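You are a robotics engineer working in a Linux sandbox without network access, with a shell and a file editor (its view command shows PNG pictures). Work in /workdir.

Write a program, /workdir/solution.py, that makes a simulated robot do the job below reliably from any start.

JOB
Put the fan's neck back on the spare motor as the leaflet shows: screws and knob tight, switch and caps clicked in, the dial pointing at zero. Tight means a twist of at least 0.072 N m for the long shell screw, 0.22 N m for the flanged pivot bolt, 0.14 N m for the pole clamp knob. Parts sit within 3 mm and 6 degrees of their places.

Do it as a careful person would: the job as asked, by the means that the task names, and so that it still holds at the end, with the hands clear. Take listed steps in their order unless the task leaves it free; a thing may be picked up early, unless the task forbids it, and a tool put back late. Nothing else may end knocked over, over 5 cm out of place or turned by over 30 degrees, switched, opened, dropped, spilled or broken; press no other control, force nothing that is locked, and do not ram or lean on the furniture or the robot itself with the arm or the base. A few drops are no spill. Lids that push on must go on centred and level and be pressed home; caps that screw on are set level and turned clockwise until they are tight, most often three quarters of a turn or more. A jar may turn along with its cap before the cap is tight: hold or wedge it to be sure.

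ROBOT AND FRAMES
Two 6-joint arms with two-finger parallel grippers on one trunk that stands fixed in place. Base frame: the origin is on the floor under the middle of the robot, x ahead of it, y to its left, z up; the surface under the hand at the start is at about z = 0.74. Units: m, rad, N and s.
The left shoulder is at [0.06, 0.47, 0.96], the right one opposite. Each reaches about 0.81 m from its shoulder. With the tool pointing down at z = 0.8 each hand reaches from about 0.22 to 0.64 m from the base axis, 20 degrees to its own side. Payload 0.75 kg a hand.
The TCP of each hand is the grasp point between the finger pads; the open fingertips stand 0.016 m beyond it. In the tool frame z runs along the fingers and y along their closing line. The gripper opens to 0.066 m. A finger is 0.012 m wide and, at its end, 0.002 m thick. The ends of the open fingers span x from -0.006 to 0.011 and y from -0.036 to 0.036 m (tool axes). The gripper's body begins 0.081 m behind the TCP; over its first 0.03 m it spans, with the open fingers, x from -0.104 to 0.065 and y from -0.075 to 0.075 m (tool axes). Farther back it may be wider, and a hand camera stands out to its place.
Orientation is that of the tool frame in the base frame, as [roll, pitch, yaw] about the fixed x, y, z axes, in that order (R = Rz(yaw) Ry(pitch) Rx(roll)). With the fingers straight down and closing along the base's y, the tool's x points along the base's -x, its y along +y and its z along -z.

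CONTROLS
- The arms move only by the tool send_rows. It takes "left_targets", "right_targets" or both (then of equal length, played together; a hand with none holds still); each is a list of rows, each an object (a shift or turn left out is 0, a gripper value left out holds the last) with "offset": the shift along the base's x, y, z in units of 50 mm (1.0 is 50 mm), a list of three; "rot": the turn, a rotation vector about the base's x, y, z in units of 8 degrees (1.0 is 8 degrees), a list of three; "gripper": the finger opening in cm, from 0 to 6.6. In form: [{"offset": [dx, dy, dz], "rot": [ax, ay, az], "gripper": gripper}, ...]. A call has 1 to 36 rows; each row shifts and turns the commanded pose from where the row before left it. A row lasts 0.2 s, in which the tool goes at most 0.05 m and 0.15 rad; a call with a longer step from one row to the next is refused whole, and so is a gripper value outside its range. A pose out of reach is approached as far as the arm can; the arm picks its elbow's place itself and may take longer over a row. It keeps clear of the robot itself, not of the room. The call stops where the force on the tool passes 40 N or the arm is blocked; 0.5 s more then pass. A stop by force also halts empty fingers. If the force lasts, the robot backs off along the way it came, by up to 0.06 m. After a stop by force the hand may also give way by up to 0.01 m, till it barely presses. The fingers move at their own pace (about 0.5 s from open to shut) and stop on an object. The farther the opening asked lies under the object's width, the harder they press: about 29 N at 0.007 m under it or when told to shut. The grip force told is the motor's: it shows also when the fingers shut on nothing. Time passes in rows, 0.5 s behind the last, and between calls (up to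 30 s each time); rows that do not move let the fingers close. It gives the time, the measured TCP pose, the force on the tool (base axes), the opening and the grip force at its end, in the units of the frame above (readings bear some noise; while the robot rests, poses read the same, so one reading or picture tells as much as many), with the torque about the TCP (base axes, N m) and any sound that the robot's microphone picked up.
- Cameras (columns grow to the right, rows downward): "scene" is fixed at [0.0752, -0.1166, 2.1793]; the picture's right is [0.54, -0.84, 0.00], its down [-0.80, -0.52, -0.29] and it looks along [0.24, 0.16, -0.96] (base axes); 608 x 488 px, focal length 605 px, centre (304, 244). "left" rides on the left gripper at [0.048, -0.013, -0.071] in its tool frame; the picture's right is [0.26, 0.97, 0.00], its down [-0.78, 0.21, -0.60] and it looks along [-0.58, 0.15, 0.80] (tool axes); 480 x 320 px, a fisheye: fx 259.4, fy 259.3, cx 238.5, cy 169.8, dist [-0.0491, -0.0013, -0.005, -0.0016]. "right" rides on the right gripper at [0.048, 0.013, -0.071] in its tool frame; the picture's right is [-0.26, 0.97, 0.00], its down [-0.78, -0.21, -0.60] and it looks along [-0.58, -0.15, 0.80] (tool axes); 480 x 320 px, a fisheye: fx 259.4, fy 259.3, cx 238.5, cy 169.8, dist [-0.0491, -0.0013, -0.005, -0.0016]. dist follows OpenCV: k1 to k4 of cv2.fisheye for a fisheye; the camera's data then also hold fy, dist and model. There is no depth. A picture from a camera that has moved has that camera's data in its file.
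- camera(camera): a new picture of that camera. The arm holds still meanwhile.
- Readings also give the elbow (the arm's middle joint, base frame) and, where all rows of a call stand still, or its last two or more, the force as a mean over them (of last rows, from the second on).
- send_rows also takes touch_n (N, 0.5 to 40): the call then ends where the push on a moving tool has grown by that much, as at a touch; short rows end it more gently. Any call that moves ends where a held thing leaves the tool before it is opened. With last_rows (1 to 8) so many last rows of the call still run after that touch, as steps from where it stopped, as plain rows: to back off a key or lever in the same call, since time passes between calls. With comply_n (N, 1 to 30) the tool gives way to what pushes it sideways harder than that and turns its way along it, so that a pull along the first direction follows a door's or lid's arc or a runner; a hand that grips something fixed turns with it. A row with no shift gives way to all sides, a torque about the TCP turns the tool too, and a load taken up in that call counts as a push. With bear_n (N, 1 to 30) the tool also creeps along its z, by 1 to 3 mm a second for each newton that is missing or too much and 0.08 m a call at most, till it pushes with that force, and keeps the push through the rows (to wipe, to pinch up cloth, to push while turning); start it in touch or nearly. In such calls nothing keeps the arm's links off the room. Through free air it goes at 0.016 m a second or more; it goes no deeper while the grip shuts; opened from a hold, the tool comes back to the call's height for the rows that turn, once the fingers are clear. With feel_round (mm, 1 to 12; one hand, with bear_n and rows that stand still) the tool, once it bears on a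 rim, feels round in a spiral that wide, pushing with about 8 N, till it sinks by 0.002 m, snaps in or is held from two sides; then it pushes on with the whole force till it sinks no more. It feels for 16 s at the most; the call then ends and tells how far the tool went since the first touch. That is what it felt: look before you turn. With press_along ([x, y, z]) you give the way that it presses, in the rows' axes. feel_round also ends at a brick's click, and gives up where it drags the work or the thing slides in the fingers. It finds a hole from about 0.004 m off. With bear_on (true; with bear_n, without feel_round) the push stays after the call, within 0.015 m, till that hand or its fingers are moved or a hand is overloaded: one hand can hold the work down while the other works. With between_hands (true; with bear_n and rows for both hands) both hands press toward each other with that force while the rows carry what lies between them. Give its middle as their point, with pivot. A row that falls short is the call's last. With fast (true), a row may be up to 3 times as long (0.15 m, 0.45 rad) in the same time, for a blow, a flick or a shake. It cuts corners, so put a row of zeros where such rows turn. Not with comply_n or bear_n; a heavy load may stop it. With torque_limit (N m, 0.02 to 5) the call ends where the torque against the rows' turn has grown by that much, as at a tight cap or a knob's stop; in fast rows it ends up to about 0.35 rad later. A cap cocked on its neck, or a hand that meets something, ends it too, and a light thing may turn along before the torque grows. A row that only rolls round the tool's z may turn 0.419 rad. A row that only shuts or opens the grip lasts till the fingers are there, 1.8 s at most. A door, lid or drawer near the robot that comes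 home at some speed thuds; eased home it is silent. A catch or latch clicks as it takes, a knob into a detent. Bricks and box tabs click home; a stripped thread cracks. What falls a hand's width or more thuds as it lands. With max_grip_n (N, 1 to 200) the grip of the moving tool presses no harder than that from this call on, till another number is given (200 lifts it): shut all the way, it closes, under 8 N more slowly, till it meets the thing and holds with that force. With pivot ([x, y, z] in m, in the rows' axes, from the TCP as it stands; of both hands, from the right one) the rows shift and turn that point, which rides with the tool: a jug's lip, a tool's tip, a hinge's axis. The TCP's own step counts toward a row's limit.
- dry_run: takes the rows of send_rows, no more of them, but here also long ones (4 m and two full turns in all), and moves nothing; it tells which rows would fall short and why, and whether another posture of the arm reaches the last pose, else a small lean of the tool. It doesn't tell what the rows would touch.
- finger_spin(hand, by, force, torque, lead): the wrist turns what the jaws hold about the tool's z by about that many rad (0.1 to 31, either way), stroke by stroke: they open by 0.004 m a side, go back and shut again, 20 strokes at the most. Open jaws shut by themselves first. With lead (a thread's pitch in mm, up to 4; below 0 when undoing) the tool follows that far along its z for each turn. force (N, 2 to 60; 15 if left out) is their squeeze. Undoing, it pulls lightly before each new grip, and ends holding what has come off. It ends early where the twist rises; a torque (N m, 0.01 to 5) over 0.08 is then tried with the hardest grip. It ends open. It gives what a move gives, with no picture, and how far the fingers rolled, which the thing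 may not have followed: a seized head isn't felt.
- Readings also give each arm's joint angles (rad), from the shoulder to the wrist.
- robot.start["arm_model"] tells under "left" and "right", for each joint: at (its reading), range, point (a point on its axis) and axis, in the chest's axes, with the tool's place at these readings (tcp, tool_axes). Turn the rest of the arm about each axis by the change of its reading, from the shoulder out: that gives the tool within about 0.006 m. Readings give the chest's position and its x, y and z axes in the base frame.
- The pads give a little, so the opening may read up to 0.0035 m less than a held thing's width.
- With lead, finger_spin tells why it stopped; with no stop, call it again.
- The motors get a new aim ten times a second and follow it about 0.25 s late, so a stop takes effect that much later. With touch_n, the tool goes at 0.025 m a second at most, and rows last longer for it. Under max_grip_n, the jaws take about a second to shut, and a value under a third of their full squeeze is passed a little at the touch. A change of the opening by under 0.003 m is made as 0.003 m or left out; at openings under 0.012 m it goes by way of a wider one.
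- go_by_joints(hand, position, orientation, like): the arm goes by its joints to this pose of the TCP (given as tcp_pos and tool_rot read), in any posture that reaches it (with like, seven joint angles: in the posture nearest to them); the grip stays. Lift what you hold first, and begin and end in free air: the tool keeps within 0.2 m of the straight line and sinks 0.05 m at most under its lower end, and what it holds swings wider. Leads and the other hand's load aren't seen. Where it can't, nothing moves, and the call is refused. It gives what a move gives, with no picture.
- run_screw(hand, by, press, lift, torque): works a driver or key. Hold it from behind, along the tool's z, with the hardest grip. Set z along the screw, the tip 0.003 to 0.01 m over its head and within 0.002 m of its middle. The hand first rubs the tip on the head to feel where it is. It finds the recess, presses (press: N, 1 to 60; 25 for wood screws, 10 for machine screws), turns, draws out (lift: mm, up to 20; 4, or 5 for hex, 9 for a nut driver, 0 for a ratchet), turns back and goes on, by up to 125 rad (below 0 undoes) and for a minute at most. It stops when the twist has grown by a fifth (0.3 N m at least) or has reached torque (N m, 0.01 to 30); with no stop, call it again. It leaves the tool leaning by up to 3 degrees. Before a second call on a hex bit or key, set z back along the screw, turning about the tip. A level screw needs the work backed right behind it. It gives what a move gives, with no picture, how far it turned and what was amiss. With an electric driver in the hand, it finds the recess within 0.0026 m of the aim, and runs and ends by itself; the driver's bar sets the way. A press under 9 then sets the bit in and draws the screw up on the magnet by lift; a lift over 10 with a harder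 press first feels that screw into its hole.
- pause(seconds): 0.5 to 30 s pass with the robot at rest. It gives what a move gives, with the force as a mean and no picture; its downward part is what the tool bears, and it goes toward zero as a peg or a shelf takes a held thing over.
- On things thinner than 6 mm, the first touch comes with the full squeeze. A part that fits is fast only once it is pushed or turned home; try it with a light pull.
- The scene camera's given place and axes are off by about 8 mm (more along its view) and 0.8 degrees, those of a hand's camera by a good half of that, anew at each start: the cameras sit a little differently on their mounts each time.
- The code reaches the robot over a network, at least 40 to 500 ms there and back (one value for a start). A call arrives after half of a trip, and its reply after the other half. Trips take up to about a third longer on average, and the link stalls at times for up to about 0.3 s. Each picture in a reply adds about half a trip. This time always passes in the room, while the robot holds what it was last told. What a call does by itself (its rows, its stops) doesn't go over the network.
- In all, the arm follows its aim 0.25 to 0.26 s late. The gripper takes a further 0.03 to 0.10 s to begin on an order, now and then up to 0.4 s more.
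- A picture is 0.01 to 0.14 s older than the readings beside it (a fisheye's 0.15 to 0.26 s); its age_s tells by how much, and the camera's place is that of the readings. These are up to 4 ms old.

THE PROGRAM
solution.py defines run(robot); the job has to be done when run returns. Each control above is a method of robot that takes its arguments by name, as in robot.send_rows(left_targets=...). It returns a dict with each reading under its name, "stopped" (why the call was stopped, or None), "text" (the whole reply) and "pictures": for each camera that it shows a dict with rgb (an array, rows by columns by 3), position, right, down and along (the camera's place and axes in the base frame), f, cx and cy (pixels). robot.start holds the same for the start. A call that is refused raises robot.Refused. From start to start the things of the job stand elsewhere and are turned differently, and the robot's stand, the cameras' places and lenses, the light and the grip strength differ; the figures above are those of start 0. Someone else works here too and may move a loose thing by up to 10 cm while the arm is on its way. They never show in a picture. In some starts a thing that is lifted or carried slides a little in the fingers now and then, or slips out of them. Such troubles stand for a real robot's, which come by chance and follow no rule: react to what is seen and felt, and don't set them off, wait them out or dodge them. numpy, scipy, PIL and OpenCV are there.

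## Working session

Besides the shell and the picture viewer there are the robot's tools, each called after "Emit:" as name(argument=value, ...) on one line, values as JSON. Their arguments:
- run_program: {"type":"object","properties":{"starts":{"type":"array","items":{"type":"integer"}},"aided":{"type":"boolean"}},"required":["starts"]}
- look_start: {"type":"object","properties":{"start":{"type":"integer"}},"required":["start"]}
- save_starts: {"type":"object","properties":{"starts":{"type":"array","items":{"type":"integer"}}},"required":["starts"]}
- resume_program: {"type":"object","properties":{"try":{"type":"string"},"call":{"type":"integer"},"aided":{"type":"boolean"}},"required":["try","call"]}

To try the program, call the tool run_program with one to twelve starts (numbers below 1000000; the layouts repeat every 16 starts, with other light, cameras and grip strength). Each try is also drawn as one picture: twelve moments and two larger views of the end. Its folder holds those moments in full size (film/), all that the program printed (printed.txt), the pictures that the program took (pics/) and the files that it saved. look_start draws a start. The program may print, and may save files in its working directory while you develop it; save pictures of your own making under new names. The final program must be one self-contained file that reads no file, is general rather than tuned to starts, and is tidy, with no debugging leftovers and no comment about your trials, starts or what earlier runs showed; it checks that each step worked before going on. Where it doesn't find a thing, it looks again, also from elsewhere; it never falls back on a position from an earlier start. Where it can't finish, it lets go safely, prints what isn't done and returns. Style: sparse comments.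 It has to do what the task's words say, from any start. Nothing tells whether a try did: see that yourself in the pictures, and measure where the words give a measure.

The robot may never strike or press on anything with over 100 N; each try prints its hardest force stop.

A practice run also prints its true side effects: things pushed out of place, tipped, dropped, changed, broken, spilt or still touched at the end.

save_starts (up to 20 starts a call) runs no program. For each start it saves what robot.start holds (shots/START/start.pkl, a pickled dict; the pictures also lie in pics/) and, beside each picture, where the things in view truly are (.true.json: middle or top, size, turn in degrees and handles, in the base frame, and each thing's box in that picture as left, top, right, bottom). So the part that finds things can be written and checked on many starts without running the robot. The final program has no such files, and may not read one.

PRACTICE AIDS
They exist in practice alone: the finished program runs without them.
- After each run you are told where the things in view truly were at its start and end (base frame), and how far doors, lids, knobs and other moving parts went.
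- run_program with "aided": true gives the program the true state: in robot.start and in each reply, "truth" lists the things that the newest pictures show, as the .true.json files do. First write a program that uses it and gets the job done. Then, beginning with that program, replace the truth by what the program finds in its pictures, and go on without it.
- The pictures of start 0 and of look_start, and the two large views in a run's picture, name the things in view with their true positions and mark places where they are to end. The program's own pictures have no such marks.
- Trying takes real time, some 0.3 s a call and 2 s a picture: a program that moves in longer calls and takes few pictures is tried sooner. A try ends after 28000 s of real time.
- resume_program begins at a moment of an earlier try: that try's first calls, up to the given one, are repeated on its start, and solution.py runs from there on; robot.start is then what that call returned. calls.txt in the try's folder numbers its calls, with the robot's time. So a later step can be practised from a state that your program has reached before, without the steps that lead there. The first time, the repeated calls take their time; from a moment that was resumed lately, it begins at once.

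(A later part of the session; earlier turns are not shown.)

```bash
cd /workdir; W=165 dev/L 038_start133 "STEP lower" "STEP terminal" | head -50; echo ......; W=165 dev/L 038_start133 "STEP bolt" | head -70
```

```text
154 351s STEP lower real 428 cpu 53
154 351s route lower shell 0.04 left direct tilt 0 slope 0 w 39 open 46
157 357s refine lower shell n 1853 score 0.50 moved 0.3,0.0,-0.6 -0.1,-0.4,0.0 est-true 0.2,0.5,-0.7 tilt 0/0 yaw -2/-92.0
165 367s gripped 0.1,-0.4,0.0 rot 0.1,-0.1,-0.1 F -2.7,1.7,5.1 w 38.3 z 40.5
167 369s grasp lower shell n 1483 score 0.45 moved 0.0,0.3,-0.3 -0.1,0.1,0.1 est-true -0.0,0.1,-1.0 tilt 0/0 yaw -2/-92.0
170 374s grasp lower shell n 1483 score 0.46 moved -0.1,0.1,-0.1 -0.0,0.1,0.0 est-true 0.3,-0.5,-0.5 tilt 0/0 yaw 0/-90.0
184 391s inserted 0.4,0.4,-0.5 rot 0.3,-0.1,-0.1 F -2.2,1.6,8.4 w 38.3 z 86.6
188 395s refine lower shell n 1848 score 0.52 moved 0.2,0.4,-0.2 -0.0,-0.1,-0.2 est-true 0.7,0.4,-0.5 tilt 0/0 yaw -0/-90.0
188 395s refine lower shell n 1848 score 0.52 moved 0.3,0.4,-0.2 -0.0,-0.1,-0.2 est-true 0.7,0.4,-0.5 tilt 0/0 yaw -0/-90.0
188 395s RESULT lower est-true 0.5,0.0,-0.3 tilt 0/0 yaw 0/-90.0
188 395s STEP switch real 459 cpu 55
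188 395s route switch 0.29 right via tilt 5 slope 0 w 28 open 35
193 409s refine switch n 244 score 0.51 moved 0.1,0.6,0.2 -0.5,0.1,-0.8 est-true -0.2,-0.2,-0.5 tilt 90/90 yaw 35/62.0
198 416s gripped 0.8,-0.4,-0.1 rot 0.0,-0.3,-0.1 F 2.6,3.1,4.1 w 27.1 z 26.6
200 418s grasp switch n 234 score 0.55 moved 0.5,1.0,-0.9 -4.1,1.9,-0.1 est-true 0.3,-0.2,-1.3 tilt 91/90 yaw 78/-37.0
212 436s refine switch n 250 score 0.21 moved -0.0,-2.9,-0.0 0.0,0.0,4.9 est-true -21.6,18.3,-0.3 tilt 0/0 yaw -41/-45.0
212 436s TROUBLE the switch doesn't lie as it was set down
224 459s route switch 0.02 left direct tilt 1 slope 0 w 28 open 34
229 472s refine switch n 239 score 0.44 moved 0.1,0.2,0.2 -0.2,0.3,0.8 est-true 0.8,-0.2,-0.5 tilt 1/0 yaw -53/-54.0
235 480s gripped 0.5,0.4,0.0 rot -0.2,-0.3,-0.1 F -4.7,8.1,5.0 w 26.8 z 30.8
237 482s grasp switch n 235 score 0.48 moved -0.1,0.2,0.9 -0.8,-0.5,-0.1 est-true 0.9,0.5,-0.2 tilt 1/0 yaw -53/-54.0
240 486s grasp switch n 243 score 0.51 moved -0.0,0.1,0.0 -0.2,-0.1,-0.2 est-true 0.8,0.2,0.6 tilt 0/1 yaw -90/-90.0
240 486s refine lower shell n 1693 score 0.52 moved -0.0,-0.3,0.3 -0.1,-0.1,0.4 est-true 0.7,0.1,-0.1 tilt 0/0 yaw 0/-90.0
249 497s inserted -1.8,-0.2,1.3 rot 0.1,0.2,-0.3 F -8.5,7.9,9.3 w 26.8 z 87.2
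251 499s TEXT heard: snap
252 500s inserted -0.9,0.4,0.3 rot 0.1,0.3,-0.3 F -3.7,3.1,8.5 w 26.8 z 86.3
255 504s RESULT switch est-true 1.5,0.1,-0.3 tilt 0/0 yaw -90/-90.0
255 504s STEP terminal real 527 cpu 62
......
1013 1596s STEP bolt real 1492 cpu 83
1200 2053s TROUBLE the pivot bolt can't be found
1376 2479s TROUBLE the pivot bolt can't be found
1549 2896s TROUBLE the pivot bolt can't be found
1721 3313s TROUBLE the pivot bolt can't be found
1814 3550s Traceback (most recent call last):
  File "solution.py", line 2633, in run
    try: main(job)
         ~~~~^^^^^
  File "solution.py", line 2648, in main
    else: job.fit_part(key)
          ~~~~~~~~~~~~^^^^^
  File "solution.py", line 2489, in fit_part
    self.persist(key, self.mount)
    ~~~~~~~~~~~~^^^^^^^^^^^^^^^^^
  File "solution.py", line 2471, in persist
    self.recover(key)
    ~~~~~~~~~~~~^^^^^
  File "solution.py", line 2462, in recover
    self.regain(part)
    ~~~~~~~~~~~^^^^^^
  File "solution.py", line 2016, in regain
    found = self.seek([part], middle, size, count)
  File "solution.py", line 1981, in seek
    pictures = [*pictures, *self.tour(cells, need, count, 0.25)]
                            ~~~~~~~~~^^^^^^^^^^^^^^^^^^^^^^^^^^
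  File "solution.py", line 1963, in tour
    self.go(arm, arm.true(q), WIDEST)
    ~~~~~~~^^^^^^^^^^^^^^^^^^^^^^^^^^
  File "solution.py", line 1471, in go
    self.travel(arm, q, opening)
    ~~~~~~~~~~~^^^^^^^^^^^^^^^^^
  File "solution.py", line 1431, in travel
    arm.nudge(np.zeros(6))
    ~~~~~~~~~^^^^^^^^^^^^^
  File "solution.py", line 965, in nudge
    self.jump(self.aim + change)
    ~~~~~~~~~^^^^^^^^^^^^^^^^^^^
  File "solution.py", line 917, in jump
    self.moved(q, self.robot.go_by_joints(hand=self.side, position=T[:3, 3].tolist(), orientation=np.array(angles).tolist(),
                  ~~~~~~~~~~~~~~~~~~~~~~~^^^^^^^^^^^^^^^^^^^^^^^^^^^^^^^^^^^^^^^^^^^^^^^^^^^^^^^^^^^^^^^^^^^^^^^^^^^^^^^^^^^
                                          like=like.tolist()), mend)
                                          ^^^^^^^^^^^^^^^^^^^
  File "solution.py", line 2550, in call
    if time.time()-T0>CFG.get('limit',2400) or s.n-CFG.get('mark',s.n)>CFG.get('calls',260): raise SystemExit('limit')
                                                                                             ^^^^^^^^^^^^^^^^^^^^^^^^^
SystemExit: limit

1814 3550s STEP end real 2702 cpu 310
```

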